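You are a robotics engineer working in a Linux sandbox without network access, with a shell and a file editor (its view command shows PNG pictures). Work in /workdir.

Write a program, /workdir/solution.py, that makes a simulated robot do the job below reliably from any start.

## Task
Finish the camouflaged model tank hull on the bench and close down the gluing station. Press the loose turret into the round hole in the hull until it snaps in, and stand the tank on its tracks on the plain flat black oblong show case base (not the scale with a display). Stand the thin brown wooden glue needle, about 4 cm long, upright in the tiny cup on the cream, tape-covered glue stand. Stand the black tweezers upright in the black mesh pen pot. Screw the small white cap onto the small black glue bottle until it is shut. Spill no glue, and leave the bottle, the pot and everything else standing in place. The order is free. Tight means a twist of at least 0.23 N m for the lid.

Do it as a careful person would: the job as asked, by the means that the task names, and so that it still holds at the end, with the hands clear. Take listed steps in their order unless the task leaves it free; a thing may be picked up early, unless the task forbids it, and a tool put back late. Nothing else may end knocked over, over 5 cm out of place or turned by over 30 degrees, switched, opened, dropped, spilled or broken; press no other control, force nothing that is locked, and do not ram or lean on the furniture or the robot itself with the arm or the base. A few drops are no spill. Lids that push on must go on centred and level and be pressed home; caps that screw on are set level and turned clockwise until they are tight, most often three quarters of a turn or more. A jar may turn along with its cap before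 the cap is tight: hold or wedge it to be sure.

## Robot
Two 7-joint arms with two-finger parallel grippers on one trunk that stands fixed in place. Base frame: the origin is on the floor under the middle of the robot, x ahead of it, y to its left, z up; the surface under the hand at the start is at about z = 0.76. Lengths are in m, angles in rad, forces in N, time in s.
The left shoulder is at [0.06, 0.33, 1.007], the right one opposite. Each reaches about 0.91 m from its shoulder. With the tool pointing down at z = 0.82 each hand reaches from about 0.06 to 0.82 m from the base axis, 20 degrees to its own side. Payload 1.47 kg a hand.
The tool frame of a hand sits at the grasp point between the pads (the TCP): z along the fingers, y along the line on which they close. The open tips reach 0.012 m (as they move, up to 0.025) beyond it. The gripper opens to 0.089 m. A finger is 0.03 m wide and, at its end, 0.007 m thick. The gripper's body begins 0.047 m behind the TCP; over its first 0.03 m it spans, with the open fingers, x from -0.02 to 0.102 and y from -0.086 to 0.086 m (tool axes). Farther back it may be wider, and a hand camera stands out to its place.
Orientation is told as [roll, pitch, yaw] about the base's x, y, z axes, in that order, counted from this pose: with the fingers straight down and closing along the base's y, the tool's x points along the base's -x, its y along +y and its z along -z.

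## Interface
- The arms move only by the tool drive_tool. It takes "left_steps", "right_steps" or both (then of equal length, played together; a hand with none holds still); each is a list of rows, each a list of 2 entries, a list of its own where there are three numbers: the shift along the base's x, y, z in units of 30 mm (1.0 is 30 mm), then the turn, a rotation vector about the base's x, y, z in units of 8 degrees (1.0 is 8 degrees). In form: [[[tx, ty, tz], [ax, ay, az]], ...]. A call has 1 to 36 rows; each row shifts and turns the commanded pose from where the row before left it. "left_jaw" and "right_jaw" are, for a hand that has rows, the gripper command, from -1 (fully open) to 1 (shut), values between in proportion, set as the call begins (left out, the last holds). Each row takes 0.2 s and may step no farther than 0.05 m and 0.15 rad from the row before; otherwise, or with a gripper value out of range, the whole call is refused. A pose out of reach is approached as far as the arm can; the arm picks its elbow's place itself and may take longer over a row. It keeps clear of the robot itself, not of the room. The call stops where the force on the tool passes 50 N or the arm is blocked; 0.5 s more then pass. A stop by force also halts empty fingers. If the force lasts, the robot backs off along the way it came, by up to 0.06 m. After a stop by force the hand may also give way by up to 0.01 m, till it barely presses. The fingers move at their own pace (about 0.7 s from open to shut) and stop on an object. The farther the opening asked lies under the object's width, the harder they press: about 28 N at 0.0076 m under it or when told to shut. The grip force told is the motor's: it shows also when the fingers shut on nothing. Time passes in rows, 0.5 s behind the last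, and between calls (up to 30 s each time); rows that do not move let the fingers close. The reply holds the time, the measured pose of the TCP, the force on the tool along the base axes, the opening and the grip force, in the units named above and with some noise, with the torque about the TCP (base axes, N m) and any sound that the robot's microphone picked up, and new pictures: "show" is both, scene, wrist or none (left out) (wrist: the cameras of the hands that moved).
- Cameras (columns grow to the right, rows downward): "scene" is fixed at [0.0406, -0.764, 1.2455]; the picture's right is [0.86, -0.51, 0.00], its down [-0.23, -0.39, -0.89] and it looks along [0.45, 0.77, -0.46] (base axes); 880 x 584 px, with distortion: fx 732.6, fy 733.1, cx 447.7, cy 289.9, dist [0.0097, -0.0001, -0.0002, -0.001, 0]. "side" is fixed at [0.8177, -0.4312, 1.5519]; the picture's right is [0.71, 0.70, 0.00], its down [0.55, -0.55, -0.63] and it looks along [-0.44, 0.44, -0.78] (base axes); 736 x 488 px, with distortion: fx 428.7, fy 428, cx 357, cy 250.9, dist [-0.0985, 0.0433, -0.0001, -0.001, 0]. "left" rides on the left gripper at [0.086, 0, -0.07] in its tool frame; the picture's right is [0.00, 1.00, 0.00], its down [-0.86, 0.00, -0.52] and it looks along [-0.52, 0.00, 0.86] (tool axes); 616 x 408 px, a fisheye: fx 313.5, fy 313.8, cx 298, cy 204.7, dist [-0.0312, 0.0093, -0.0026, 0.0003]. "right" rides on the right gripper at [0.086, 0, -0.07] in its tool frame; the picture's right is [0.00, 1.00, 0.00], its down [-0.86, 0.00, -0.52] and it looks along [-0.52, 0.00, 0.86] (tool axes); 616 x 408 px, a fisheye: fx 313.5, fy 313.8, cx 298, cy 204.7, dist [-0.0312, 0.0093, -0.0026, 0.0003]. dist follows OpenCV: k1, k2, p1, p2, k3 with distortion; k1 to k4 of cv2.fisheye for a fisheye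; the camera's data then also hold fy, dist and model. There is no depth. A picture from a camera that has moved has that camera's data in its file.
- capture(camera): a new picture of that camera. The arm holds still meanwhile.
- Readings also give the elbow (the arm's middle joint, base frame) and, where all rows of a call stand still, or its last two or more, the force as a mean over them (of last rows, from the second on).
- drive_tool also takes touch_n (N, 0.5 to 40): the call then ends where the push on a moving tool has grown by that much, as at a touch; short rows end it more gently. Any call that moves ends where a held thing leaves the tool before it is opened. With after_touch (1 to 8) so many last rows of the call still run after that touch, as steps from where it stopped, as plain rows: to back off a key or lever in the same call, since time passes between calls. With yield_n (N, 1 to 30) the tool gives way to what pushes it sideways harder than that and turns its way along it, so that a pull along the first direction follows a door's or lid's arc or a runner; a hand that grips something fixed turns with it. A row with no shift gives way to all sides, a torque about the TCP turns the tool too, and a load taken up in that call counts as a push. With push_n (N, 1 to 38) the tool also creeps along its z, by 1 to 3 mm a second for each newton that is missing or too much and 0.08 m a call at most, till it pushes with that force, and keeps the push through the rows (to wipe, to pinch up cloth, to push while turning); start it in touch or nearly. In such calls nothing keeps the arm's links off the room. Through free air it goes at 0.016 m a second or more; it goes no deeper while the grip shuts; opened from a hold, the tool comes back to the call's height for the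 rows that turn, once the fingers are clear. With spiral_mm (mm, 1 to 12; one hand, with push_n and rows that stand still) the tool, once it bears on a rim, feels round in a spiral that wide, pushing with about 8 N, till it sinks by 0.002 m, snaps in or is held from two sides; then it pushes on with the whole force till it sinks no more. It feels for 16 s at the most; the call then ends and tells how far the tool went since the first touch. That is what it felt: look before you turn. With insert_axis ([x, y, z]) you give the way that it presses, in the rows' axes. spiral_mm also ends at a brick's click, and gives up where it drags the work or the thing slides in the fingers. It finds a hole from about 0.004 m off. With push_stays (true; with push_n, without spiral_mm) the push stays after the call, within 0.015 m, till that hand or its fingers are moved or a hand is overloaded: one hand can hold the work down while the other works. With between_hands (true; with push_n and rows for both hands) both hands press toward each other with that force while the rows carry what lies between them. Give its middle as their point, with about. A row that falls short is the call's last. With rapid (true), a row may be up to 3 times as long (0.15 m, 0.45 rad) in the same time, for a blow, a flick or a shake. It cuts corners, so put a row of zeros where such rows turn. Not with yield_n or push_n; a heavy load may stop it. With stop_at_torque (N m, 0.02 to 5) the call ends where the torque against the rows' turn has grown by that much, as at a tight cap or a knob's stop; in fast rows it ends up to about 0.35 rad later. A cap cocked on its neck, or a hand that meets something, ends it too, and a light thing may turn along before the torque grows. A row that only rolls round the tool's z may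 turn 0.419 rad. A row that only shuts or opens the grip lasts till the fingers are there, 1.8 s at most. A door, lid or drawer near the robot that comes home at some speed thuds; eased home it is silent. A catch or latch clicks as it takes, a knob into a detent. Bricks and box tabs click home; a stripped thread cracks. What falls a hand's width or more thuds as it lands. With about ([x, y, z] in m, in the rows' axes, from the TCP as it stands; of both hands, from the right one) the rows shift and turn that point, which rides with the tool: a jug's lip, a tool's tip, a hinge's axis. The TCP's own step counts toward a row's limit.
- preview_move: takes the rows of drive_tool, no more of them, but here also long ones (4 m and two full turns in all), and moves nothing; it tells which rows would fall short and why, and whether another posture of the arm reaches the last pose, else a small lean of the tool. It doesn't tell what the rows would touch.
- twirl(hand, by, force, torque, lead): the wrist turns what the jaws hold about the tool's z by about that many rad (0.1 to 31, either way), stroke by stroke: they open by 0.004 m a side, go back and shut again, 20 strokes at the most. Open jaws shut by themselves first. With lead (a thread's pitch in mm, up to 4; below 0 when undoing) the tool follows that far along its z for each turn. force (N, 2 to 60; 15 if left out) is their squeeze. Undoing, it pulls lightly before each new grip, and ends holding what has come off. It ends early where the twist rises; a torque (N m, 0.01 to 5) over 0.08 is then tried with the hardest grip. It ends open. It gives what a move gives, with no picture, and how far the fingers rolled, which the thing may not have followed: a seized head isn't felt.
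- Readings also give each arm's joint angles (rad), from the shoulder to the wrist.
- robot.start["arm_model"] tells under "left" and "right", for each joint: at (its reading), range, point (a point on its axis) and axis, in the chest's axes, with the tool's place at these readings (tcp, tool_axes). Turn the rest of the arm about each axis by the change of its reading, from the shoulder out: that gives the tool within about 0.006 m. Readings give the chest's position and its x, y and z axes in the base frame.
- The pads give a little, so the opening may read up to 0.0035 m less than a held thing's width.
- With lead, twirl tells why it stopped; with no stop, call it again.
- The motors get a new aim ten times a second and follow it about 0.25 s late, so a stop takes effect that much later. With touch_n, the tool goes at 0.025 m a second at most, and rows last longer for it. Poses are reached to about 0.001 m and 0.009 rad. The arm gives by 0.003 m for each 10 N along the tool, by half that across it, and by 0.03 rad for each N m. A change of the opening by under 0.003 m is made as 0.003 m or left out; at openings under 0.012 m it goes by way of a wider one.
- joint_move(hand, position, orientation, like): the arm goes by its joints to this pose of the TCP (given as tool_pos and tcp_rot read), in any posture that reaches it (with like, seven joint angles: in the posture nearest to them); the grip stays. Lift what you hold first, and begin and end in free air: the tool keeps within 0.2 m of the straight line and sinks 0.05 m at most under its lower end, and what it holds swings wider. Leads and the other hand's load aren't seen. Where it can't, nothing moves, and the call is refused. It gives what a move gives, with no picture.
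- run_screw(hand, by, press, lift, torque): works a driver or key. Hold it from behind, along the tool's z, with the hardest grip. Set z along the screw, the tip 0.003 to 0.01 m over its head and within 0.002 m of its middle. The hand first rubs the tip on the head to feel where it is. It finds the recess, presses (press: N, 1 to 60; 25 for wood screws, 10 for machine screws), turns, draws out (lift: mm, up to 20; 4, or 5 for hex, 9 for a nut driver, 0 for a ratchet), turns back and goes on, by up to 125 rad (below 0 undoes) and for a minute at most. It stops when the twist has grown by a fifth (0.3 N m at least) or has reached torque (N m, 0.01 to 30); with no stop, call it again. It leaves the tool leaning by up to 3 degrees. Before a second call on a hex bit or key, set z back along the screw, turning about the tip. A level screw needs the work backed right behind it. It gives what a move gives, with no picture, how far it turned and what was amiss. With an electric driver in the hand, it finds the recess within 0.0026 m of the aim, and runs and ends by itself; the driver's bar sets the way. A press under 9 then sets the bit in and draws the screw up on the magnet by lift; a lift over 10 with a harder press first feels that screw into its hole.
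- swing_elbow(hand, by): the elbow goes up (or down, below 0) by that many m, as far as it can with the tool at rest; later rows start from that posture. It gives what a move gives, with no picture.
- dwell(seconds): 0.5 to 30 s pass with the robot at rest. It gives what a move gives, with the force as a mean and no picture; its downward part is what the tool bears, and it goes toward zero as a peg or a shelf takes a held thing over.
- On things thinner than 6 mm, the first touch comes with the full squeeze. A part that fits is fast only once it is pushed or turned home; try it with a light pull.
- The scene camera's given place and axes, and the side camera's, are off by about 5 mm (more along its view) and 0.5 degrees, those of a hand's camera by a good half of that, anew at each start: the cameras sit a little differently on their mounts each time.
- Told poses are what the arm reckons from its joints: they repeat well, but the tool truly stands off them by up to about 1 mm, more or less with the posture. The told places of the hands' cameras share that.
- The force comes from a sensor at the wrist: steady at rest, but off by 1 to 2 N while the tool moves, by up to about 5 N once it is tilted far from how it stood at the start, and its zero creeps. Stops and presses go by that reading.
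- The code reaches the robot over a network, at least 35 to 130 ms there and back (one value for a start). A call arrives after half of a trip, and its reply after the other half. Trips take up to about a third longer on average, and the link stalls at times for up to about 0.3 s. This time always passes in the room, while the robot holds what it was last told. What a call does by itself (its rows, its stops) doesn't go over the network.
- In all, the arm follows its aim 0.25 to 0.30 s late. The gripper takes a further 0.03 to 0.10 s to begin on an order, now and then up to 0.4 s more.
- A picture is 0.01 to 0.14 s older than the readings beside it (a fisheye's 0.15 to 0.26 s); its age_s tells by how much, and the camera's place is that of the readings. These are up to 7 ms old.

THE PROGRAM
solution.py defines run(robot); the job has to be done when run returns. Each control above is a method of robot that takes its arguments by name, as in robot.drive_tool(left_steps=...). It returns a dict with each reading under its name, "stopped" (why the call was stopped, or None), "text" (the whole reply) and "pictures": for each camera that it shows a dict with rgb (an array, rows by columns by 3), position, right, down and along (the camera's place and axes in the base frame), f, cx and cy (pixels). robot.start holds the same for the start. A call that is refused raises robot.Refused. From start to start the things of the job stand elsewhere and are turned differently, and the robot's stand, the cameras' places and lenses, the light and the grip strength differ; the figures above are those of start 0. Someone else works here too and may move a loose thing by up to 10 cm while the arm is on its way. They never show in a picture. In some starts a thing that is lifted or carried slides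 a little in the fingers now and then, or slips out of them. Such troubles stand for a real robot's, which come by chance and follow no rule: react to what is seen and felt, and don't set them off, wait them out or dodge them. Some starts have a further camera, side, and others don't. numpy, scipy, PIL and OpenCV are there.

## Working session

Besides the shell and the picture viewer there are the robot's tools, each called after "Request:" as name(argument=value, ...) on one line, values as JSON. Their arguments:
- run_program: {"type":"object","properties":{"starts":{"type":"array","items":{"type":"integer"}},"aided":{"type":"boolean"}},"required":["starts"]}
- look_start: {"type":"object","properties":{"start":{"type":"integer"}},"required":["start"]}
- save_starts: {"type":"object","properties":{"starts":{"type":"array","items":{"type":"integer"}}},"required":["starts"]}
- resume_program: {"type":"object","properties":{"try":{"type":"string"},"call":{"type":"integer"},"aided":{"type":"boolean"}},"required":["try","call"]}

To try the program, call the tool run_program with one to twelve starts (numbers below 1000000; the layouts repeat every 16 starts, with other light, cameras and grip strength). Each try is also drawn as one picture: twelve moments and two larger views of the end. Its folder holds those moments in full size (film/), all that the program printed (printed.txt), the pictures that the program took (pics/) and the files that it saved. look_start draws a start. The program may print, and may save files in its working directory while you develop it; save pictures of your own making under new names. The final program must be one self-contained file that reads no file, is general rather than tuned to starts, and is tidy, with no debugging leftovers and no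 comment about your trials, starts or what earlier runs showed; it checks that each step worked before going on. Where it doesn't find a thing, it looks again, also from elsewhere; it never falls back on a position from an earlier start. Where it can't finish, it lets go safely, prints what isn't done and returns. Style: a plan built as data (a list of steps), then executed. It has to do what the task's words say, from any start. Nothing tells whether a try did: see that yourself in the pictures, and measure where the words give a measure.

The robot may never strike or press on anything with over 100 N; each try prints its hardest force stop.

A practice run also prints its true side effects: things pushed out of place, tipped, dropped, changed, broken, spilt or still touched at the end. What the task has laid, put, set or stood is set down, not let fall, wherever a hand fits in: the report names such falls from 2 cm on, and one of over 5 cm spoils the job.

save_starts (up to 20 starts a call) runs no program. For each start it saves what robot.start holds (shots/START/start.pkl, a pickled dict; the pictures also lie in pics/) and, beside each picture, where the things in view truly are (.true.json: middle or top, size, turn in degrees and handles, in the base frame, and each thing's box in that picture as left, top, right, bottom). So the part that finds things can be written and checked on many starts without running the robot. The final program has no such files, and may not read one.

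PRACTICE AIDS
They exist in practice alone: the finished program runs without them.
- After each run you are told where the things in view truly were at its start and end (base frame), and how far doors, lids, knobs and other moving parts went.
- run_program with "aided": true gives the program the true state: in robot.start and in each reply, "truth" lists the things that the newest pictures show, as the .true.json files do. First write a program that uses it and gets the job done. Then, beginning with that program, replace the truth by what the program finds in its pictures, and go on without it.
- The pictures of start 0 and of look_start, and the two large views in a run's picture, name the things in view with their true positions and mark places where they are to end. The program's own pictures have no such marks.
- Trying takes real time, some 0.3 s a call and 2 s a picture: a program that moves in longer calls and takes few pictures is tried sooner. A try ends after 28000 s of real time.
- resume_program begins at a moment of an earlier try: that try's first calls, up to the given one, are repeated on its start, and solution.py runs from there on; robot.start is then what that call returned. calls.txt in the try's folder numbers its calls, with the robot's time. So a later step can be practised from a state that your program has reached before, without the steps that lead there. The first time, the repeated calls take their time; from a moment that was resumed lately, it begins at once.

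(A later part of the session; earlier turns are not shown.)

```bash
cd /workdir && ls -la . src dev tools && cat src/a_head.py src/b_arm.py
```

```text
.:
total 72
drwxr-xr-x 11 agent agent  4096 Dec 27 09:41 .
drwxr-xr-x 22 root  root   4096 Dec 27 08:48 ..
drwxr-xr-x  2 agent agent  4096 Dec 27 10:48 __pycache__
drwxr-xr-x  2 agent agent  4096 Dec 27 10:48 dev
drwxr-xr-x  2 agent agent  4096 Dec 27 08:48 pics
drwxr-xr-x 29 agent agent  4096 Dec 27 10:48 runs
drwxr-xr-x 24 agent agent  4096 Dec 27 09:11 shots
-rw-r--r--  1 agent agent 26045 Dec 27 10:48 solution.py
drwxr-xr-x  2 agent agent  4096 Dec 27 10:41 src
drwxr-xr-x  3 agent agent  4096 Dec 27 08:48 start0
drwxr-xr-x  2 agent agent  4096 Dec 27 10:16 tools
drwxr-xr-x  2 agent agent  4096 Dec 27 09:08 view

dev:
total 108
drwxr-xr-x  2 agent agent 4096 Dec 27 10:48 .
drwxr-xr-x 11 agent agent 4096 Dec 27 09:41 ..
-rw-r--r--  1 agent agent 2344 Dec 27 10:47 aid.py
-rw-r--r--  1 agent agent 2016 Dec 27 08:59 base.py
-rw-r--r--  1 agent agent 3253 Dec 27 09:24 cam.py
-rw-r--r--  1 agent agent 1529 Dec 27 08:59 e1.py
-rw-r--r--  1 agent agent 1048 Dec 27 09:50 e10.py
-rw-r--r--  1 agent agent 1137 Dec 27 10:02 e11.py
-rw-r--r--  1 agent agent 3089 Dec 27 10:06 e12.py
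-rw-r--r--  1 agent agent 1427 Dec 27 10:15 e13.py
-rw-r--r--  1 agent agent  990 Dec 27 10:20 e14.py
-rw-r--r--  1 agent agent  869 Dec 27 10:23 e15.py
-rw-r--r--  1 agent agent 1634 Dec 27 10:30 e16.py
-rw-r--r--  1 agent agent  944 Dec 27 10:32 e17.py
-rw-r--r--  1 agent agent 3611 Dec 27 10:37 e18.py
-rw-r--r--  1 agent agent 3452 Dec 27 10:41 e19.py
-rw-r--r--  1 agent agent 1426 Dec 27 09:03 e2.py
-rw-r--r--  1 agent agent  550 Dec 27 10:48 e20.py
-rw-r--r--  1 agent agent  803 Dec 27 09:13 e3.py
-rw-r--r--  1 agent agent 1080 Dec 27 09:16 e4.py
-rw-r--r--  1 agent agent  558 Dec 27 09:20 e5.py
-rw-r--r--  1 agent agent 1268 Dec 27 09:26 e6.py
-rw-r--r--  1 agent agent 1160 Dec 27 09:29 e7.py
-rw-r--r--  1 agent agent  775 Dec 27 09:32 e8.py
-rw-r--r--  1 agent agent 3092 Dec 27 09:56 e9.py
-rw-r--r--  1 agent agent 3662 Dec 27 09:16 kin.py
-rw-r--r--  1 agent agent   85 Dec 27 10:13 p.py

src:
total 36
drwxr-xr-x  2 agent agent  4096 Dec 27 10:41 .
drwxr-xr-x 11 agent agent  4096 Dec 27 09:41 ..
-rw-r--r--  1 agent agent  3049 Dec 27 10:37 a_head.py
-rw-r--r--  1 agent agent  8369 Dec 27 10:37 b_arm.py
-rw-r--r--  1 agent agent 11733 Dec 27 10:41 c_hand.py

tools:
total 48
drwxr-xr-x  2 agent agent 4096 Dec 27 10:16 .
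drwxr-xr-x 11 agent agent 4096 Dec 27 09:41 ..
-rw-r--r--  1 agent agent 2501 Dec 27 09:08 ba.py
-rw-r--r--  1 agent agent 2568 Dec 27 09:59 fake.py
-rw-r--r--  1 agent agent 1004 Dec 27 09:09 fk0.py
-rw-r--r--  1 agent agent 1474 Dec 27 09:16 grip.py
-rw-r--r--  1 agent agent  264 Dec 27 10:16 lib.py
-rwxr-xr-x  1 agent agent  132 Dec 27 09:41 mk.sh
-rw-r--r--  1 agent agent  670 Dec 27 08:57 mont.py
-rw-r--r--  1 agent agent  201 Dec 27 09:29 pk.py
-rw-r--r--  1 agent agent 1012 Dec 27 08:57 summ.py
-rw-r--r--  1 agent agent  445 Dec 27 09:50 zoom.py
"""Finish the model tank and close down the gluing station.

A tool pose is the array (x, y, z, heading, tilt).  The jaws always close along a level line.  The
heading is the compass direction of the hand's camera side; the tilt is 0 with the fingers straight
down and grows as the camera side rises.  Lengths are in m, angles in rad.
"""
import math
import warnings
from dataclasses import dataclass, field

import cv2
import numpy as np
from scipy import ndimage
from scipy.spatial.transform import Rotation

BENCH = 0.76            # height of the bench top
CLUTTER = 0.779         # only the fingers go below this height
AIRY = 1.0              # height at which an arm may change its posture
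WIDE_OPEN = 0.0888
DEG = math.pi / 180
UP = np.array([0.0, 0.0, 1.0])


class Setback(Exception):
    """A step did not work; the message says how that showed."""


# ------------------------------------------------------------------------------------- geometry

def norm(v, **kw):
    return np.linalg.norm(v, axis=-1, **kw)


def wrap(angle):
    return (angle + math.pi) % math.tau - math.pi


def compass(angle):
    """Level unit vector(s) at the angle from the base's x."""
    angle = np.asarray(angle, float)
    return np.stack([np.cos(angle), np.sin(angle), 0 * angle], -1)


def bearing(v):
    return math.atan2(v[1], v[0])


def circle(count):
    return np.arange(count) * math.tau / count


def level(p, z):
    return np.array([p[0], p[1], z])


def turn(axis, angle):
    """Rotation matrices about the coordinate axis with this index."""
    angle = np.asarray(angle, float)
    i, j = (axis + 1) % 3, (axis + 2) % 3
    m = np.zeros(angle.shape + (3, 3))
    m[..., axis, axis] = 1
    m[..., i, i] = m[..., j, j] = np.cos(angle)
    m[..., j, i] = np.sin(angle)
    m[..., i, j] = -m[..., j, i]
    return m


def tool_axes(pose):
    return turn(2, pose[..., 3]) @ turn(1, -pose[..., 4]) * [1, -1, -1]


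def pose_for(point, heading, tilt=0.0, spot=(0.0, 0.0, 0.0)):
    """The pose that brings a spot, given in tool axes, to the point."""
    pose = np.array([*point, heading, tilt], float)
    pose[:3] -= tool_axes(pose) @ spot
    return pose


def moved(pose, shift):
    return pose + np.r_[shift, 0, 0]


def raised(pose, height):
    return moved(pose, UP * max(height - pose[2], 0))


def between(keys, count):
    """The keys (next to last axis) joined by straight lines of so many steps each."""
    keys = np.asarray(keys, float)
    share = np.arange(1, count + 1)[:, None] / count
    legs = keys[..., :-1, None, :] + share * np.diff(keys, axis=-2)[..., None, :]
    return np.concatenate([keys[..., :1, :], legs.reshape(*keys.shape[:-2], -1, keys.shape[-1])], -2)


def oblong(length, width, start=None):
    """Corners of a rectangle along x, centred unless its start is given."""
    x = -length / 2 if start is None else start
    return np.array([[x, -width / 2], [x + length, -width / 2], [x + length, width / 2], [x, width / 2]])


def disc(radius, count=24):
    return radius * compass(circle(count))[:, :2]


# ------------------------------------------------------------------------------ arms and the room

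def tip_reach(gap):
    """How far the fingertips stand out beyond the TCP at this opening."""
    return float(np.interp(gap, [0, 0.011, 0.022, 0.045, 0.067, WIDE_OPEN],
                           [0.0244, 0.025, 0.0253, 0.0236, 0.0195, 0.0124]))


def hand_balls(gap):
    """Balls (x, y, z, radius; tool axes) that cover the fingers, and those of the rest of the hand."""
    tip, y = tip_reach(gap), gap / 2
    fingers = [(x, y + 0.0035, tip - back, 0.0035)
               for x in (-0.012, -0.004, 0.004, 0.012) for back in (0.0035, 0.013, 0.025, 0.037)]
    fingers += [(x, y + 0.008, tip - back, 0.005) for x in (-0.004, 0.004) for back in (0.012, 0.024, 0.036)]
    fingers += [(0, y + 0.014, tip - 0.05, 0.012)]
    body = [(0, 0.04 + 0.41 * gap, -0.04 - 0.3 * gap, 0.013), (0, 0.02 + 0.25 * gap, -0.045, 0.014),
            (0, 0.032, -0.067, 0.023), (0, 0.011, -0.067, 0.023), (0, 0.024, -0.1, 0.03), (0, 0.014, -0.135, 0.039)]
    fingers, body = (np.vstack([part, np.multiply(part, [1, -1, 1, 1])]) for part in (fingers, body))
    middle = [(-0.037, 0, -0.099, 0.022), (-0.036, 0, -0.112, 0.021), (-0.015, 0, -0.08, 0.022), (0.09, 0, -0.08, 0.019),
              (0.07, 0, -0.097, 0.01), (0.05, 0, -0.111, 0.01), (0, 0, -0.18, 0.05), (0, 0, -0.23, 0.05)]
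    return fingers, np.vstack([body, middle])


def carried(balls, place, axes):
    """Tool-frame balls in the base frame, for any array of tool places and axes."""
    centres = place[..., None, :] + balls[:, :3] @ np.swapaxes(axes, -1, -2)
    return np.concatenate([centres, np.broadcast_to(balls[:, 3:], centres.shape[:-1] + (1,))], -1)


def ball_gap(a, b):
    """Least distance between two sets of balls (next to last axis)."""
    square = (a[..., :3] ** 2).sum(-1)[..., :, None] + (b[..., :3] ** 2).sum(-1)[..., None, :]
    apart = np.sqrt(np.maximum(square - 2 * a[..., :3] @ np.swapaxes(b[..., :3], -1, -2), 0))
    return (apart - a[..., :, None, 3] - b[..., None, :, 3]).min((-1, -2))


class Chain:
    """Kinematics of one arm; every method takes whole arrays of postures."""

    UPPER = np.array([0.0525, 0, 0.293])
    FORE = np.array([-0.0775, 0, 0.3425])
    HAND = np.array([-0.076, 0, 0.2468])
    FLIP = np.diag([-1.0, -1.0, 1.0])

    def __init__(self, model, chest):
        self.shoulder = np.add(model["point"][0], chest)
        self.limits = np.array(model["range"])
        self.sign = np.ones(7)
        self.sign[::2] = np.sign(model["axis"][0][2])

    def forward(self, q):
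        """Place and axes of the tool, the elbow, the wrist, and the axes of the seven links."""
        links, axes = [], np.eye(3)
        for joint in range(7):
            axes = axes @ turn(2 - joint % 2, q[..., joint] * self.sign[joint])
            links.append(axes)
        elbow = self.shoulder + links[2] @ self.UPPER
        wrist = elbow + links[3] @ self.FORE
        return wrist + links[5] @ self.HAND, axes @ self.FLIP, elbow, wrist, links

    def postures(self, pose):
        """All postures that reach the pose, on a grid of angles of the last joint."""
        q7 = np.linspace(*self.limits[6], 240)
        r6 = tool_axes(pose) @ self.FLIP @ turn(2, -q7)
        span = pose[:3] - r6 @ self.HAND - self.shoulder
        length = norm(span, keepdims=True)
        a, b = norm(self.UPPER), norm(self.FORE)
        found = []
        with np.errstate(invalid="ignore", divide="ignore"):
            q4 = (np.arccos((length[:, 0] ** 2 - a * a - b * b) / (2 * a * b))
                  + math.atan2(*self.UPPER[::2]) - math.atan2(*self.FORE[::2]))
            bend = turn(1, q4)
            u, u3 = span / length, (self.UPPER + bend @ self.FORE) / length
            v3 = np.cross([0, 1, 0], u3)
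            along = (u * r6[:, :, 1]).sum(1, keepdims=True)
            across = r6[:, :, 1] - along * u
            size = norm(across, keepdims=True)
            cos = -((bend[:, :, 2] * u3).sum(1) / (bend[:, :, 2] * v3).sum(1))[:, None] * along / size
            for side in (1, -1):
                v = (cos * across + side * np.sqrt(1 - cos ** 2) * np.cross(u, across)) / size
                r3 = np.stack([u, v, np.cross(u, v)], 2) @ np.stack([u3, v3, np.cross(u3, v3)], 1)
                rest = np.swapaxes(r3 @ bend, 1, 2) @ r6
                q5, q6 = np.arctan2(-rest[:, 0, 1], rest[:, 1, 1]), np.arctan2(-rest[:, 2, 0], rest[:, 2, 2])
                for k in (1, -1):
                    found.append(np.c_[np.arctan2(k * r3[:, 1, 2], k * r3[:, 0, 2]), k * np.arccos(r3[:, 2, 2]),
                                       np.arctan2(k * r3[:, 2, 1], -k * r3[:, 2, 0]), q4, q5, q6, q7])
            q = np.vstack(found) * self.sign
            return q[self.leeway(q).min(1) > 0.15]

    def good_postures(self, pose, count):
        """The most relaxed postures at the pose, unlike each other."""
        q, chosen = self.postures(pose), []
        q = q[np.argsort(self.strain(q))]
        while len(q) and len(chosen) < count:
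            chosen.append(q[0])
            q = q[norm(q - q[0]) > 1.0]
        return chosen

    def leeway(self, q):
        return np.minimum(q - self.limits[:, 0], self.limits[:, 1] - q)

    def strain(self, q):
        """How awkward a posture is: joints near their limits, a low elbow, twisted arms."""
        low_elbow = self.shoulder[2] + 0.3 - self.forward(q)[2][..., 2]
        return (12 * (np.clip(0.45 - self.leeway(q), 0, None) ** 2).sum(-1) + 2 * low_elbow
                + 0.05 * q[..., 2] ** 2 + 0.02 * q[..., 4] ** 2)

    def follow(self, q, path):
        """The postures through which the robot's least-motion control takes q along the paths."""
        goal_axes, trail, miss = tool_axes(path), [], 0
        for step in range(path.shape[-2]):
            for _ in range(2):
                place, axes, elbow, wrist, links = self.forward(q)
                pivots = np.stack([self.shoulder + 0 * place] * 3 + [elbow, wrist, wrist, place], -2)
                spins = np.stack([link[..., 2 - j % 2] for j, link in enumerate(links)], -2) * self.sign[:, None]
                rates = np.concatenate([np.cross(spins, place[..., None, :] - pivots), spins], -1)
                twist = np.cross(axes, goal_axes[..., step, :, :], axis=-2).sum(-1) / 2
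                error = np.concatenate([path[..., step, :3] - place, twist], -1)
                square = np.swapaxes(rates, -1, -2) @ rates + 1e-5 * np.eye(6)
                q = q + (rates @ np.linalg.solve(square, error[..., None]))[..., 0]
            trail.append(q)
            miss = np.maximum(miss, norm(error[..., :3]))
        return np.stack(trail, -2), miss

    def link_balls(self, q):
        """Balls round the upper arm (three), the forearm (three) and the wrist (two)."""
        _, _, elbow, wrist, links = self.forward(q)
        knee = elbow + links[3][..., 0] * self.FORE[0]
        centres = [self.shoulder + 0 * elbow, (self.shoulder + elbow) / 2, elbow, 0.8 * knee + 0.2 * wrist,
                   0.55 * knee + 0.45 * wrist, 0.25 * knee + 0.75 * wrist, wrist, wrist + links[5][..., 0] * self.HAND[0]]
        radii = np.broadcast_to([0.075, 0.075, 0.075, 0.06, 0.055, 0.055, 0.06, 0.05], elbow.shape[:-1] + (8,))
        return np.concatenate([np.stack(centres, -2), radii[..., None]], -1)


class Room:
    """What stands on the bench, as outlines with heights, for measuring clearances."""

    CELL, CORNER, CELLS = 0.002, np.array([-0.1, -0.9]), (600, 900)

    def __init__(self, blocks):
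        self.layers = []
        for top in {top for _, top in blocks}:
            free = np.ones(self.CELLS, np.uint8)
            for outline in (outline for outline, height in blocks if height == top):
                cv2.fillPoly(free, [np.round((outline - self.CORNER)[:, ::-1] / self.CELL).astype(np.int32)], 0)
            self.layers.append((top, cv2.distanceTransform(free, cv2.DIST_L2, 5) * self.CELL))

    def clearance(self, balls, floor=-math.inf):
        cell = np.clip(np.round((balls[..., :2] - self.CORNER) / self.CELL).astype(int), 0, np.subtract(self.CELLS, 1))
        z = balls[..., 2]
        nearest = z - floor
        for top, aside in self.layers:
            nearest = np.minimum(nearest, np.hypot(aside[cell[..., 0], cell[..., 1]], np.maximum(z - top, 0)))
        return (nearest - balls[..., 3]).min(-1)
```

```bash
cd /workdir && cat src/c_hand.py dev/aid.py dev/cam.py tools/fake.py tools/lib.py tools/mk.sh
```

```text
# --------------------------------------------------------------------------------------- motion

DOWNWARD = np.diag([-1.0, 1.0, -1.0])       # tool axes at roll, pitch and yaw 0
TRUNK = np.array([(x, y, z, r) for x, y, r in ((0.06, 0.33, 0.065), (0.06, -0.33, 0.065))
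                  for z in (0.78, 0.86, 0.94)] + [(-0.1, 0, z, 0.04) for z in np.arange(0.8, 1.6, 0.06)])


@dataclass
class Way:
    """One way of doing something: the poses that a hand goes through, and what speaks against it."""
    hand: "Hand"
    poses: list
    gap: float
    cost: float = 0.0
    note: dict = field(default_factory=dict)


def penalty(clearance, least, ample):
    """0 with ample clearance, rising to 3 at the least that is allowed, endless below that."""
    return np.where(clearance < least, np.inf, 3 * np.clip((ample - clearance) / (ample - least), 0, 1) ** 2)


class Hand:
    """One arm with its gripper: readings, straight moves, and routes that keep clear of everything."""

    def __init__(self, robot, side, readings):
        self.robot, self.side, self.readings = robot, side, readings
        self.chain = Chain(robot.start["arm_model"][side], robot.start["chest position"])
        self.other = None
        self.load = np.zeros((0, 4))            # balls round what is held
        self.aim = None                         # the commanded place and axes, while they are known
        outward = np.sign(self.chain.shoulder[1])
        self.rest = np.array([0.3, 0.42 * outward, 1.12, 0.0, 0.0])

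    def read(self, name):
        return np.array(self.readings[f"{self.side}_{name}"])

    place = property(lambda self: self.read("tool_pos"))
    axes = property(lambda self: Rotation.from_euler("xyz", self.read("tcp_rot")).as_matrix() @ DOWNWARD)
    joints = property(lambda self: self.read("joint angles"))
    gap = property(lambda self: float(self.read("finger_gap")))

    @property
    def pose(self):
        axes = self.axes
        return np.r_[self.place, math.atan2(axes[0, 1], -axes[1, 1]), math.atan2(axes[2, 0], -axes[2, 2])]

    def call(self, control, **arguments):
        try:
            reply = getattr(self.robot, control)(**arguments)
        except self.robot.Refused as refusal:
            raise Setback(f"{control} was refused: {refusal}") from None
        self.readings.update(reply)
        return reply

    def drive(self, rows, gap=None, **options):
        """One drive_tool call; a row is a shift in m and a rotation vector in rad."""
        options[f"{self.side}_steps"] = [[(row[:3] / 0.03).tolist(), (row[3:] / (8 * DEG)).tolist()]
                                         for row in np.asarray(rows, float)]
        if gap is not None:
            options[f"{self.side}_jaw"] = float(np.clip(1 - 2 * gap / WIDE_OPEN, -1, 1))
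        reply = self.call("drive_tool", **options)
        if reply["stopped"] or "push_n" in options:
            self.aim = None
        return reply

    def set_gap(self, gap):
        self.drive(np.zeros((1, 6)), gap)
        return self.gap

    def line(self, *poses, step=0.03, **options):
        """Straight through the poses, by the short way round to the first; tells why it stopped, if it did."""
        start = self.pose
        start[3] = poses[0][3] + wrap(start[3] - poses[0][3])
        place, axes = self.aim or (self.place, self.axes)
        rows = []
        for a, b in zip((start, *poses), poses):
            count = max(1, math.ceil(norm(b[:3] - a[:3]) / step), math.ceil(norm(b[3:] - a[3:]) / 0.12))
            for pose in between([a, b], count)[1:]:
                rows.append(np.r_[pose[:3] - place, Rotation.from_matrix(tool_axes(pose) @ axes.T).as_rotvec()])
                place, axes = pose[:3], tool_axes(pose)
        for first in range(0, len(rows), 36):
            stopped = self.drive(rows[first:first + 36], **options)["stopped"]
            if stopped:
                return stopped
        self.aim = place, axes
        return None

    def go(self, *poses, **options):
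        """Like line, but the hand has to get there."""
        for _ in range(3):
            stopped = self.line(*poses, **options)
            if stopped:
                raise Setback(f"the {self.side} hand was {stopped}")
            if norm(self.place - poses[-1][:3]) < 0.002:
                return
            self.aim, poses = None, poses[-1:]
        raise Setback(f"the {self.side} hand did not reach its place")

    def touch(self, pose, force=3.0):
        """Slowly toward the pose; tells whether something was met on the way."""
        return bool(self.line(pose, step=0.004, touch_n=force))

    def balls(self, q=None, gap=None):
        """Balls round the whole arm, as it stands unless told otherwise."""
        q = self.joints if q is None else q
        hand = carried(np.vstack(hand_balls(self.gap if gap is None else gap)), *self.chain.forward(q)[:2])
        return np.concatenate([hand, self.chain.link_balls(q)], -2)

    def hand_cost(self, room, place, axes, gap, near):
        """Penalty for how close the hand and its load come to things; near allows working distances."""
        fingers, body = (carried(balls, place, axes) for balls in hand_balls(gap))
        cost = penalty(room.clearance(body, CLUTTER), 0.002, 0.02 if near else 0.03)
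        if near:
            return (cost + penalty(room.clearance(fingers), 0.0, 0.008)).max(-1)
        ends = np.concatenate([fingers, carried(self.load, place, axes)], -2)
        clear = room.clearance(ends, CLUTTER)
        allowed = np.minimum(clear[..., :1], clear[..., -1:]) - 0.001
        return (cost + np.where(clear < np.minimum(allowed, 0.012), np.inf, 0)).max(-1)

    def arm_cost(self, room, trail, gap):
        """Penalty for trails of postures: strain, and closeness to the room and to the robot."""
        links = self.chain.link_balls(trail)
        body = carried(hand_balls(gap)[1], *self.chain.forward(trail)[:2])
        outer = np.concatenate([body, links[..., 2:, :]], -2)
        own = np.minimum(ball_gap(outer, TRUNK), ball_gap(body, links[..., :4, :]))
        cost = (penalty(room.clearance(links[..., 1:, :], CLUTTER), 0.01, 0.04) + penalty(own, 0.0, 0.03)
                + penalty(self.chain.leeway(trail).min(-1), 0.12, 0.3) / 3 + self.chain.strain(trail))
        return cost.max(-1), outer

    def rate(self, room, q, paths, gap):
        """Cost of following each path from the posture q with the other arm where it is, and the trails."""
        trail, miss = self.chain.follow(q, paths)
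        cost, outer = self.arm_cost(room, trail, gap)
        cost = cost + penalty(ball_gap(outer, self.other.balls()[32:]).min(-1), 0.01, 0.05)
        return np.where(miss < 0.004, cost, np.inf), trail

    def direct_routes(self, room, ways):
        """For each way, routes up, across and down that leave the posture to the robot: (cost, way, keys)."""
        here, routes = self.pose, []
        for way in ways:
            first = way.poses[0]
            short = wrap(first[3] - here[3])
            for swing in (short, short - math.copysign(math.tau, short))[:1 + (abs(short) > 0.6)]:
                poses = np.add(way.poses, [0, 0, 0, here[3] + swing - first[3], 0])
                heights = np.unique(np.maximum([0.85, 0.88, 0.92, 0.97, 1.03, 1.1], min(here[2], first[2])))
                keys = np.array([[here, raised(here, z), raised(poses[0], z), *poses] for z in heights])
                paths = between(keys[:, :4], 14)
                cost = self.hand_cost(room, paths[..., :3], tool_axes(paths), max(way.gap, self.gap), near=False)
                cost = cost + 2 * norm(np.diff(keys[:, :4, :3], axis=1)).sum(1) + 0.15 * abs(swing)
                if np.isfinite(cost.min()):
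                    routes.append((way.cost + cost.min(), way, keys[cost.argmin()]))
        if not routes:
            return []
        paths = between([keys for _, _, keys in routes], 14)
        extra, _ = self.rate(room, np.tile(self.joints, (len(paths), 1)), paths, max(way.gap for way in ways))
        return [(cost + more, way, keys) for (cost, way, keys), more in zip(routes, extra) if np.isfinite(more)]

    def free_postures(self, room, ways):
        """For each way, postures high above its first pose from which it can be gone: (cost, way, trail)."""
        starts = [(way, q) for way in ways for q in self.chain.good_postures(raised(way.poses[0], AIRY), 4)]
        if not starts:
            return []
        paths = between([[raised(way.poses[0], AIRY), *way.poses] for way, _ in starts], 14)
        cost, trails = self.rate(room, np.array([q for _, q in starts]), paths, max(way.gap for way in ways))
        return [(way.cost + more, way, trail) for (way, _), more, trail in zip(starts, cost, trails) if np.isfinite(more)]

    def swing(self, room, goal):
        """Rise, then go by the joints to the posture goal."""
        self.go(raised(self.pose, AIRY))
        rests = self.chain.good_postures(self.rest, 3)
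        halfway = (self.joints + goal) / 2
        for via in ([], [halfway - [0, 0.3 * np.sign(halfway[1]), 0, 0, 0, 0, 0]], *([q] for q in rests)):
            keys = np.array([self.joints, *via, goal])
            trail = between(keys, 30)
            cost, outer = self.arm_cost(room, trail, self.gap)
            cost += self.hand_cost(room, *self.chain.forward(trail)[:2], self.gap, near=False)
            if np.isfinite(cost) and ball_gap(outer, self.other.balls()).min() > 0.01:
                break
        else:
            raise Setback(f"no free way for the {self.side} arm")
        self.aim = None
        for a, b in zip(keys, keys[1:]):
            for q in between([a, b], math.ceil(abs(b - a)[:6].max() / 0.7 + 0.01))[1:]:
                place, axes = self.chain.forward(q)[:2]
                with warnings.catch_warnings():
                    warnings.simplefilter("ignore")
                    angles = Rotation.from_matrix(axes @ DOWNWARD).as_euler("xyz")
                reply = self.call("joint_move", hand=self.side, position=place.tolist(),
                                  orientation=angles.tolist(), like=q.tolist())
                if reply["stopped"]:
                    raise Setback(f"the {self.side} arm was {reply['stopped']}")
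        self.aim = place, axes


def feasible(room, ways):
    """The ways on which the hand itself stays clear of things, with their closeness added to the cost."""
    kept = []
    for way in ways:
        path = between([way.poses[0], *way.poses], 5)
        cost = way.cost + way.hand.hand_cost(room, path[:, :3], tool_axes(path), way.gap, near=True)
        if np.isfinite(cost):
            kept.append(Way(way.hand, way.poses, way.gap, float(cost), way.note))
    return kept


def reach(room, ways, work_room=None):
    """Choose the best of the ways and bring its hand to the way's first pose.

    work_room is the room without the thing that the way itself is meant to touch.
    """
    ways, choices = feasible(work_room or room, ways), []
    for hand in dict.fromkeys(way.hand for way in ways):
        own = [way for way in ways if way.hand is hand]
        choices += [(cost, way, keys, None) for cost, way, keys in hand.direct_routes(room, own)]
        for cost, way, trail in hand.free_postures(room, own):
            effort = 2 * norm(way.poses[0][:3] - hand.place) + 0.1 * norm(trail[0] - hand.joints)
            choices.append((cost + effort + (3.0 if len(hand.load) else 0.8), way, None, trail[0]))
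    if not choices:
        raise Setback("no arm can get there")
    _, way, keys, posture = min(choices, key=lambda choice: choice[0])
    if posture is None:
        way.hand.go(*keys[1:4])
    else:
        way.hand.swing(room, posture)
        way.hand.go(way.poses[0])
    return way


# ---- development helpers
import pickle, time
class Dev:
    def __init__(s,robot):
        s.robot=robot; s.rd=dict(robot.start); s.n=0; s.T={}
        s.L,s.R=Hand(robot,'left',s.rd),Hand(robot,'right',s.rd); s.L.other,s.R.other=s.R,s.L
        s.note(robot.start)
    def note(s,rep):
        for t in rep.get('truth',[]):
            s.T[t['name']+('' if 'centre' in t else '^')]=t
    def shot(s,cam,tag=''):
        rep=s.robot.capture(camera=cam); s.note(rep)
        d=dict(rep['pictures'][cam]); d['state']={k:v for k,v in s.rd.items() if k not in('pictures','text')}; d['state']['truth']=rep.get('truth')
        pickle.dump(d,open(f'{s.n:03d}_{tag}.pkl','wb')); s.n+=1
    def at(s,n): t=s.T[n]; return np.array(t.get('centre',t.get('top')))
    def show(s,*names):
        for n in names:
            t=s.T[n]; print('   ',n,t['centre'],t['yaw'],t['tilt'],t['foot_top_z'])
    def tell(s,h,tag,rep=None):
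        p=h.pose; x={} if rep is None else {k:v for k,v in rep.items() if not k.startswith(('left','right','chest')) and k not in('time_s','text','pictures','truth','arm_model') and v is not None and not k.startswith('stopped in')}
        print(tag,h.side,np.round(p[:3],4),np.round(p[3:]/DEG,1),'F',h.read('wrist_force'),'M',h.read('moment'),'gap',h.gap,'q',np.round(h.joints,2),'t',s.rd['time_s'],x)
    def room(s,*without):
        c=s.at('glue cup^')-[0.331,-0.041,0]; o=c[:2]; B=[]; cs='case^' if 'case^' in s.T else 'show case'
        def add(n,shape,xy,top,yaw=0):
            if n not in without: B.append((shape@turn(2,yaw)[:2,:2].T+xy[:2],top))
        add('box',oblong(0.19,0.19),o+[0.55,-0.43],0.87); add('box',oblong(0.05,0.09),o+[0.44,-0.43],0.815); add('fan',oblong(0.16,0.14),o+[0.56,-0.68],0.92)
        add('pot',disc(0.041),s.at('pen pot^' if 'pen pot^' in s.T else 'pen pot'),0.858); add('bottle',disc(0.014),s.at('lens glue bottle'),0.838)
        add('stand',oblong(0.04,0.079),o+[0.327,-0.039],0.785); add('cup',disc(0.007),o+[0.331,-0.041],0.798); add('tin',disc(0.028),o+[0.38,-0.066],0.778)
        add('hull',oblong(0.05,0.104),s.at('model tank hull'),0.785,s.T['model tank hull']['yaw']*DEG)
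        add('case',oblong(0.08,0.17),s.at(cs),0.772,s.T[cs]['yaw']*DEG)
        add('glass',disc(0.038),o+[0.57,-0.065],0.778); add('glass',oblong(0.02,0.1),o+[0.555,0.02],0.778)
        return Room(B)
import numpy as np, cv2, pickle
from scipy.spatial.transform import Rotation as Rot
R0=np.diag([-1.,1.,-1.])
def rpy2R(r): return Rot.from_euler('xyz',r).as_matrix()@R0
class Cam:
    def __init__(s,pic,delta=None):
        s.pic=pic; s.rgb=pic['rgb']
        R=np.stack([pic['right'],pic['down'],pic['along']],1); U,_,Vt=np.linalg.svd(R); s.R=U@Vt
        s.p=np.array(pic['position'],float)
        if delta is not None:
            s.p=s.p+s.R@delta[:3]; s.R=s.R@Rot.from_rotvec(delta[3:6]).as_matrix()
        s.f=np.array([pic['f'],pic.get('fy',pic['f'])]); s.c=np.array([pic['cx'],pic['cy']]); s.k=np.array(pic['dist']); s.fish=pic['model']=='fisheye'
    def proj(s,P):
        Q=(np.asarray(P)-s.p)@s.R
        return s.projc(Q)
    def projc(s,Q):
        if s.fish:
            r=np.hypot(Q[...,0],Q[...,1]); th=np.arctan2(r,Q[...,2]); t2=th*th
            d=th*(1+t2*(s.k[0]+t2*(s.k[1]+t2*(s.k[2]+t2*s.k[3]))))
            return Q[...,:2]*(d/np.maximum(r,1e-12))[...,None]*s.f+s.c
        x=Q[...,0]/Q[...,2]; y=Q[...,1]/Q[...,2]; r2=x*x+y*y; k1,k2,p1,p2,k3=s.k
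        g=1+r2*(k1+r2*(k2+r2*k3))
        return np.stack([x*g+2*p1*x*y+p2*(r2+2*x*x),y*g+p1*(r2+2*y*y)+2*p2*x*y],-1)*s.f+s.c
    def rayc(s,uv):
        m=(np.asarray(uv,float)-s.c)/s.f
        if s.fish:
            d=np.hypot(m[...,0],m[...,1]); th=d.copy()
            for _ in range(8):
                t2=th*th; th=d/(1+t2*(s.k[0]+t2*(s.k[1]+t2*(s.k[2]+t2*s.k[3]))))
            return np.concatenate([m*(np.sin(th)/np.maximum(d,1e-12))[...,None],np.cos(th)[...,None]],-1)
        K=np.array([[s.f[0],0,s.c[0]],[0,s.f[1],s.c[1]],[0,0,1]])
        u=cv2.undistortPoints(np.asarray(uv,float).reshape(-1,1,2),K,s.k).reshape(np.shape(uv))
        v=np.concatenate([u,np.ones(u.shape[:-1]+(1,))],-1); return v/np.linalg.norm(v,axis=-1,keepdims=True)
    def ray(s,uv): return s.rayc(uv)@s.R.T
    def hit(s,uv,z):
        d=s.ray(uv); return s.p+d*((z-s.p[2])/d[...,2])[...,None]
    def plane(s,o,ax,ay,nx,ny):
        g=np.array(o)+np.arange(nx)[None,:,None]*np.array(ax)+np.arange(ny)[:,None,None]*np.array(ay)
        uv=s.proj(g).astype(np.float32)
        return cv2.remap(s.rgb,uv[...,0],uv[...,1],cv2.INTER_CUBIC),uv
    def ortho(s,c,half,res,z):
        n=int(2*half/res)+1
        return s.plane([c[0]-half,c[1]-half,z],[0,res,0],[res,0,0],n,n)
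def load(f): return pickle.load(open(f,'rb'))
def save(f,rgb): cv2.imwrite(f,np.ascontiguousarray(rgb[...,::-1]) if rgb.ndim==3 else rgb)
def grid(c,o,ax,ay,xr,yr,res,st=0.005,gamma=0.8):
    ax=np.array(ax,float); ay=np.array(ay,float)
    nx=int(round((xr[1]-xr[0])/res)); ny=int(round((yr[1]-yr[0])/res))
    im,_=c.plane(np.array(o)+ax*xr[0]+ay*yr[0],ax*res,ay*res,nx,ny)
    im=(255*(im/255.)**gamma).astype(np.uint8)
    for z in np.arange(np.ceil(xr[0]/st-1e-6)*st,xr[1],st):
        u=int(round((z-xr[0])/res)); im[::6,min(u,nx-1)]=(255,0,0); cv2.putText(im,f'{z*1000:.0f}',(u,12),0,0.35,(255,255,0))
    for x in np.arange(np.ceil(yr[0]/st-1e-6)*st,yr[1],st):
        v=int(round((x-yr[0])/res)); im[min(v,ny-1),::6]=(255,0,0); cv2.putText(im,f'{x*1000:.0f}',(0,v),0,0.35,(255,255,0))
    return im
def dirs(deg):
    a=np.radians(deg); return np.array([np.cos(a),np.sin(a),0]),np.array([np.sin(a),-np.cos(a),0])
import pickle,sys,json,glob,copy,numpy as np
from scipy.spatial.transform import Rotation as Rot
class Fake:
    class Refused(Exception): pass
    def __init__(s,G,start,verbose=True):
        s.G=G; s.start=pickle.load(open(f'shots/{start}/start.pkl','rb')); s.v=verbose
        T={}
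        for f in glob.glob(f'shots/{start}/pics/*.true.json'):
            for t in json.load(open(f))['things']: T[t['name'],'top' in t]=t
        s.start['truth']=list(T.values())
        s.ch={h:G['Chain'](s.start['arm_model'][h],s.start['chest position']) for h in('left','right')}
        s.q={h:np.array(s.start[h+'_joint angles']) for h in s.ch}; s.gap={h:0.0888 for h in s.ch}; s.t=0; s.calls=0; s.log=[]
    def rep(s,stopped=None):
        r={'stopped':stopped,'time_s':s.t,'text':''}; s.calls+=1
        for h in s.ch:
            p,R=s.ch[h].forward(s.q[h])[:2]
            r.update({h+'_tool_pos':p.tolist(),h+'_tcp_rot':Rot.from_matrix(R@np.diag([-1.,1,-1])).as_euler('xyz').tolist(),h+'_joint angles':s.q[h].tolist(),h+'_finger_gap':s.gap[h],h+'_wrist_force':[0,0,0],h+'_moment':[0,0,0]})
        return r
    def drive_tool(s,**k):
        for h in s.ch:
            if h+'_jaw' in k: s.gap[h]=0.0444*(1-k[h+'_jaw'])
            if h+'_steps' in k:
                p,R=s.ch[h].forward(s.q[h])[:2]; path=[]
                for a,b in k[h+'_steps']:
                    assert np.linalg.norm(a)*0.03<=0.05 and np.linalg.norm(b)*np.radians(8)<=0.15,(a,b)
                    p=p+np.array(a)*0.03; R=Rot.from_rotvec(np.array(b)*np.radians(8)).as_matrix()@R
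                    path.append([*p,np.arctan2(R[0,1],-R[1,1]),np.arctan2(R[2,0],-R[2,2])])
                tr,miss=s.ch[h].follow(s.q[h],np.array(path)); s.q[h]=tr[-1]; s.t+=0.2*len(path)+0.6
                if s.v and len(path)>3: print('   drive',h,len(path),np.round(path[-1],3),np.round(tr[-1],2),'leeway',s.ch[h].leeway(tr).min().round(2))
        return s.rep('touch' if 'touch_n' in k and False else None)
    def joint_move(s,hand,position,orientation,like):
        s.q[hand]=np.array(like); s.t+=2; s.log.append((hand,like))
        if s.v: print('   jmove',hand,np.round(position,3),np.round(like,2))
        return s.rep()
    def capture(s,camera): return {'pictures':{camera:{}},'truth':[]}
if __name__=='__main__':
    import os; G={'__name__':'sol'}; import types; m=types.ModuleType('sol'); sys.modules['sol']=m; G=m.__dict__; exec(compile(open('solution.py').read(),'solution.py','exec'),G)
    f=Fake(G,int(sys.argv[1])); os.makedirs('/tmp/fk',exist_ok=True); os.chdir('/tmp/fk'); G['run'](f)
import sys,types,pickle,numpy as np
sys.path.insert(0,'/workdir/tools'); sys.path.insert(0,'/workdir/dev')
def sol(path='/workdir/solution.py'):
    m=types.ModuleType('sol'); sys.modules['sol']=m; exec(compile(open(path).read(),path,'exec'),m.__dict__); return m
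#!/bin/bash
cd /workdir; cat src/a_head.py src/b_arm.py src/c_hand.py dev/aid.py $@ > solution.py; python -m py_compile solution.py
```

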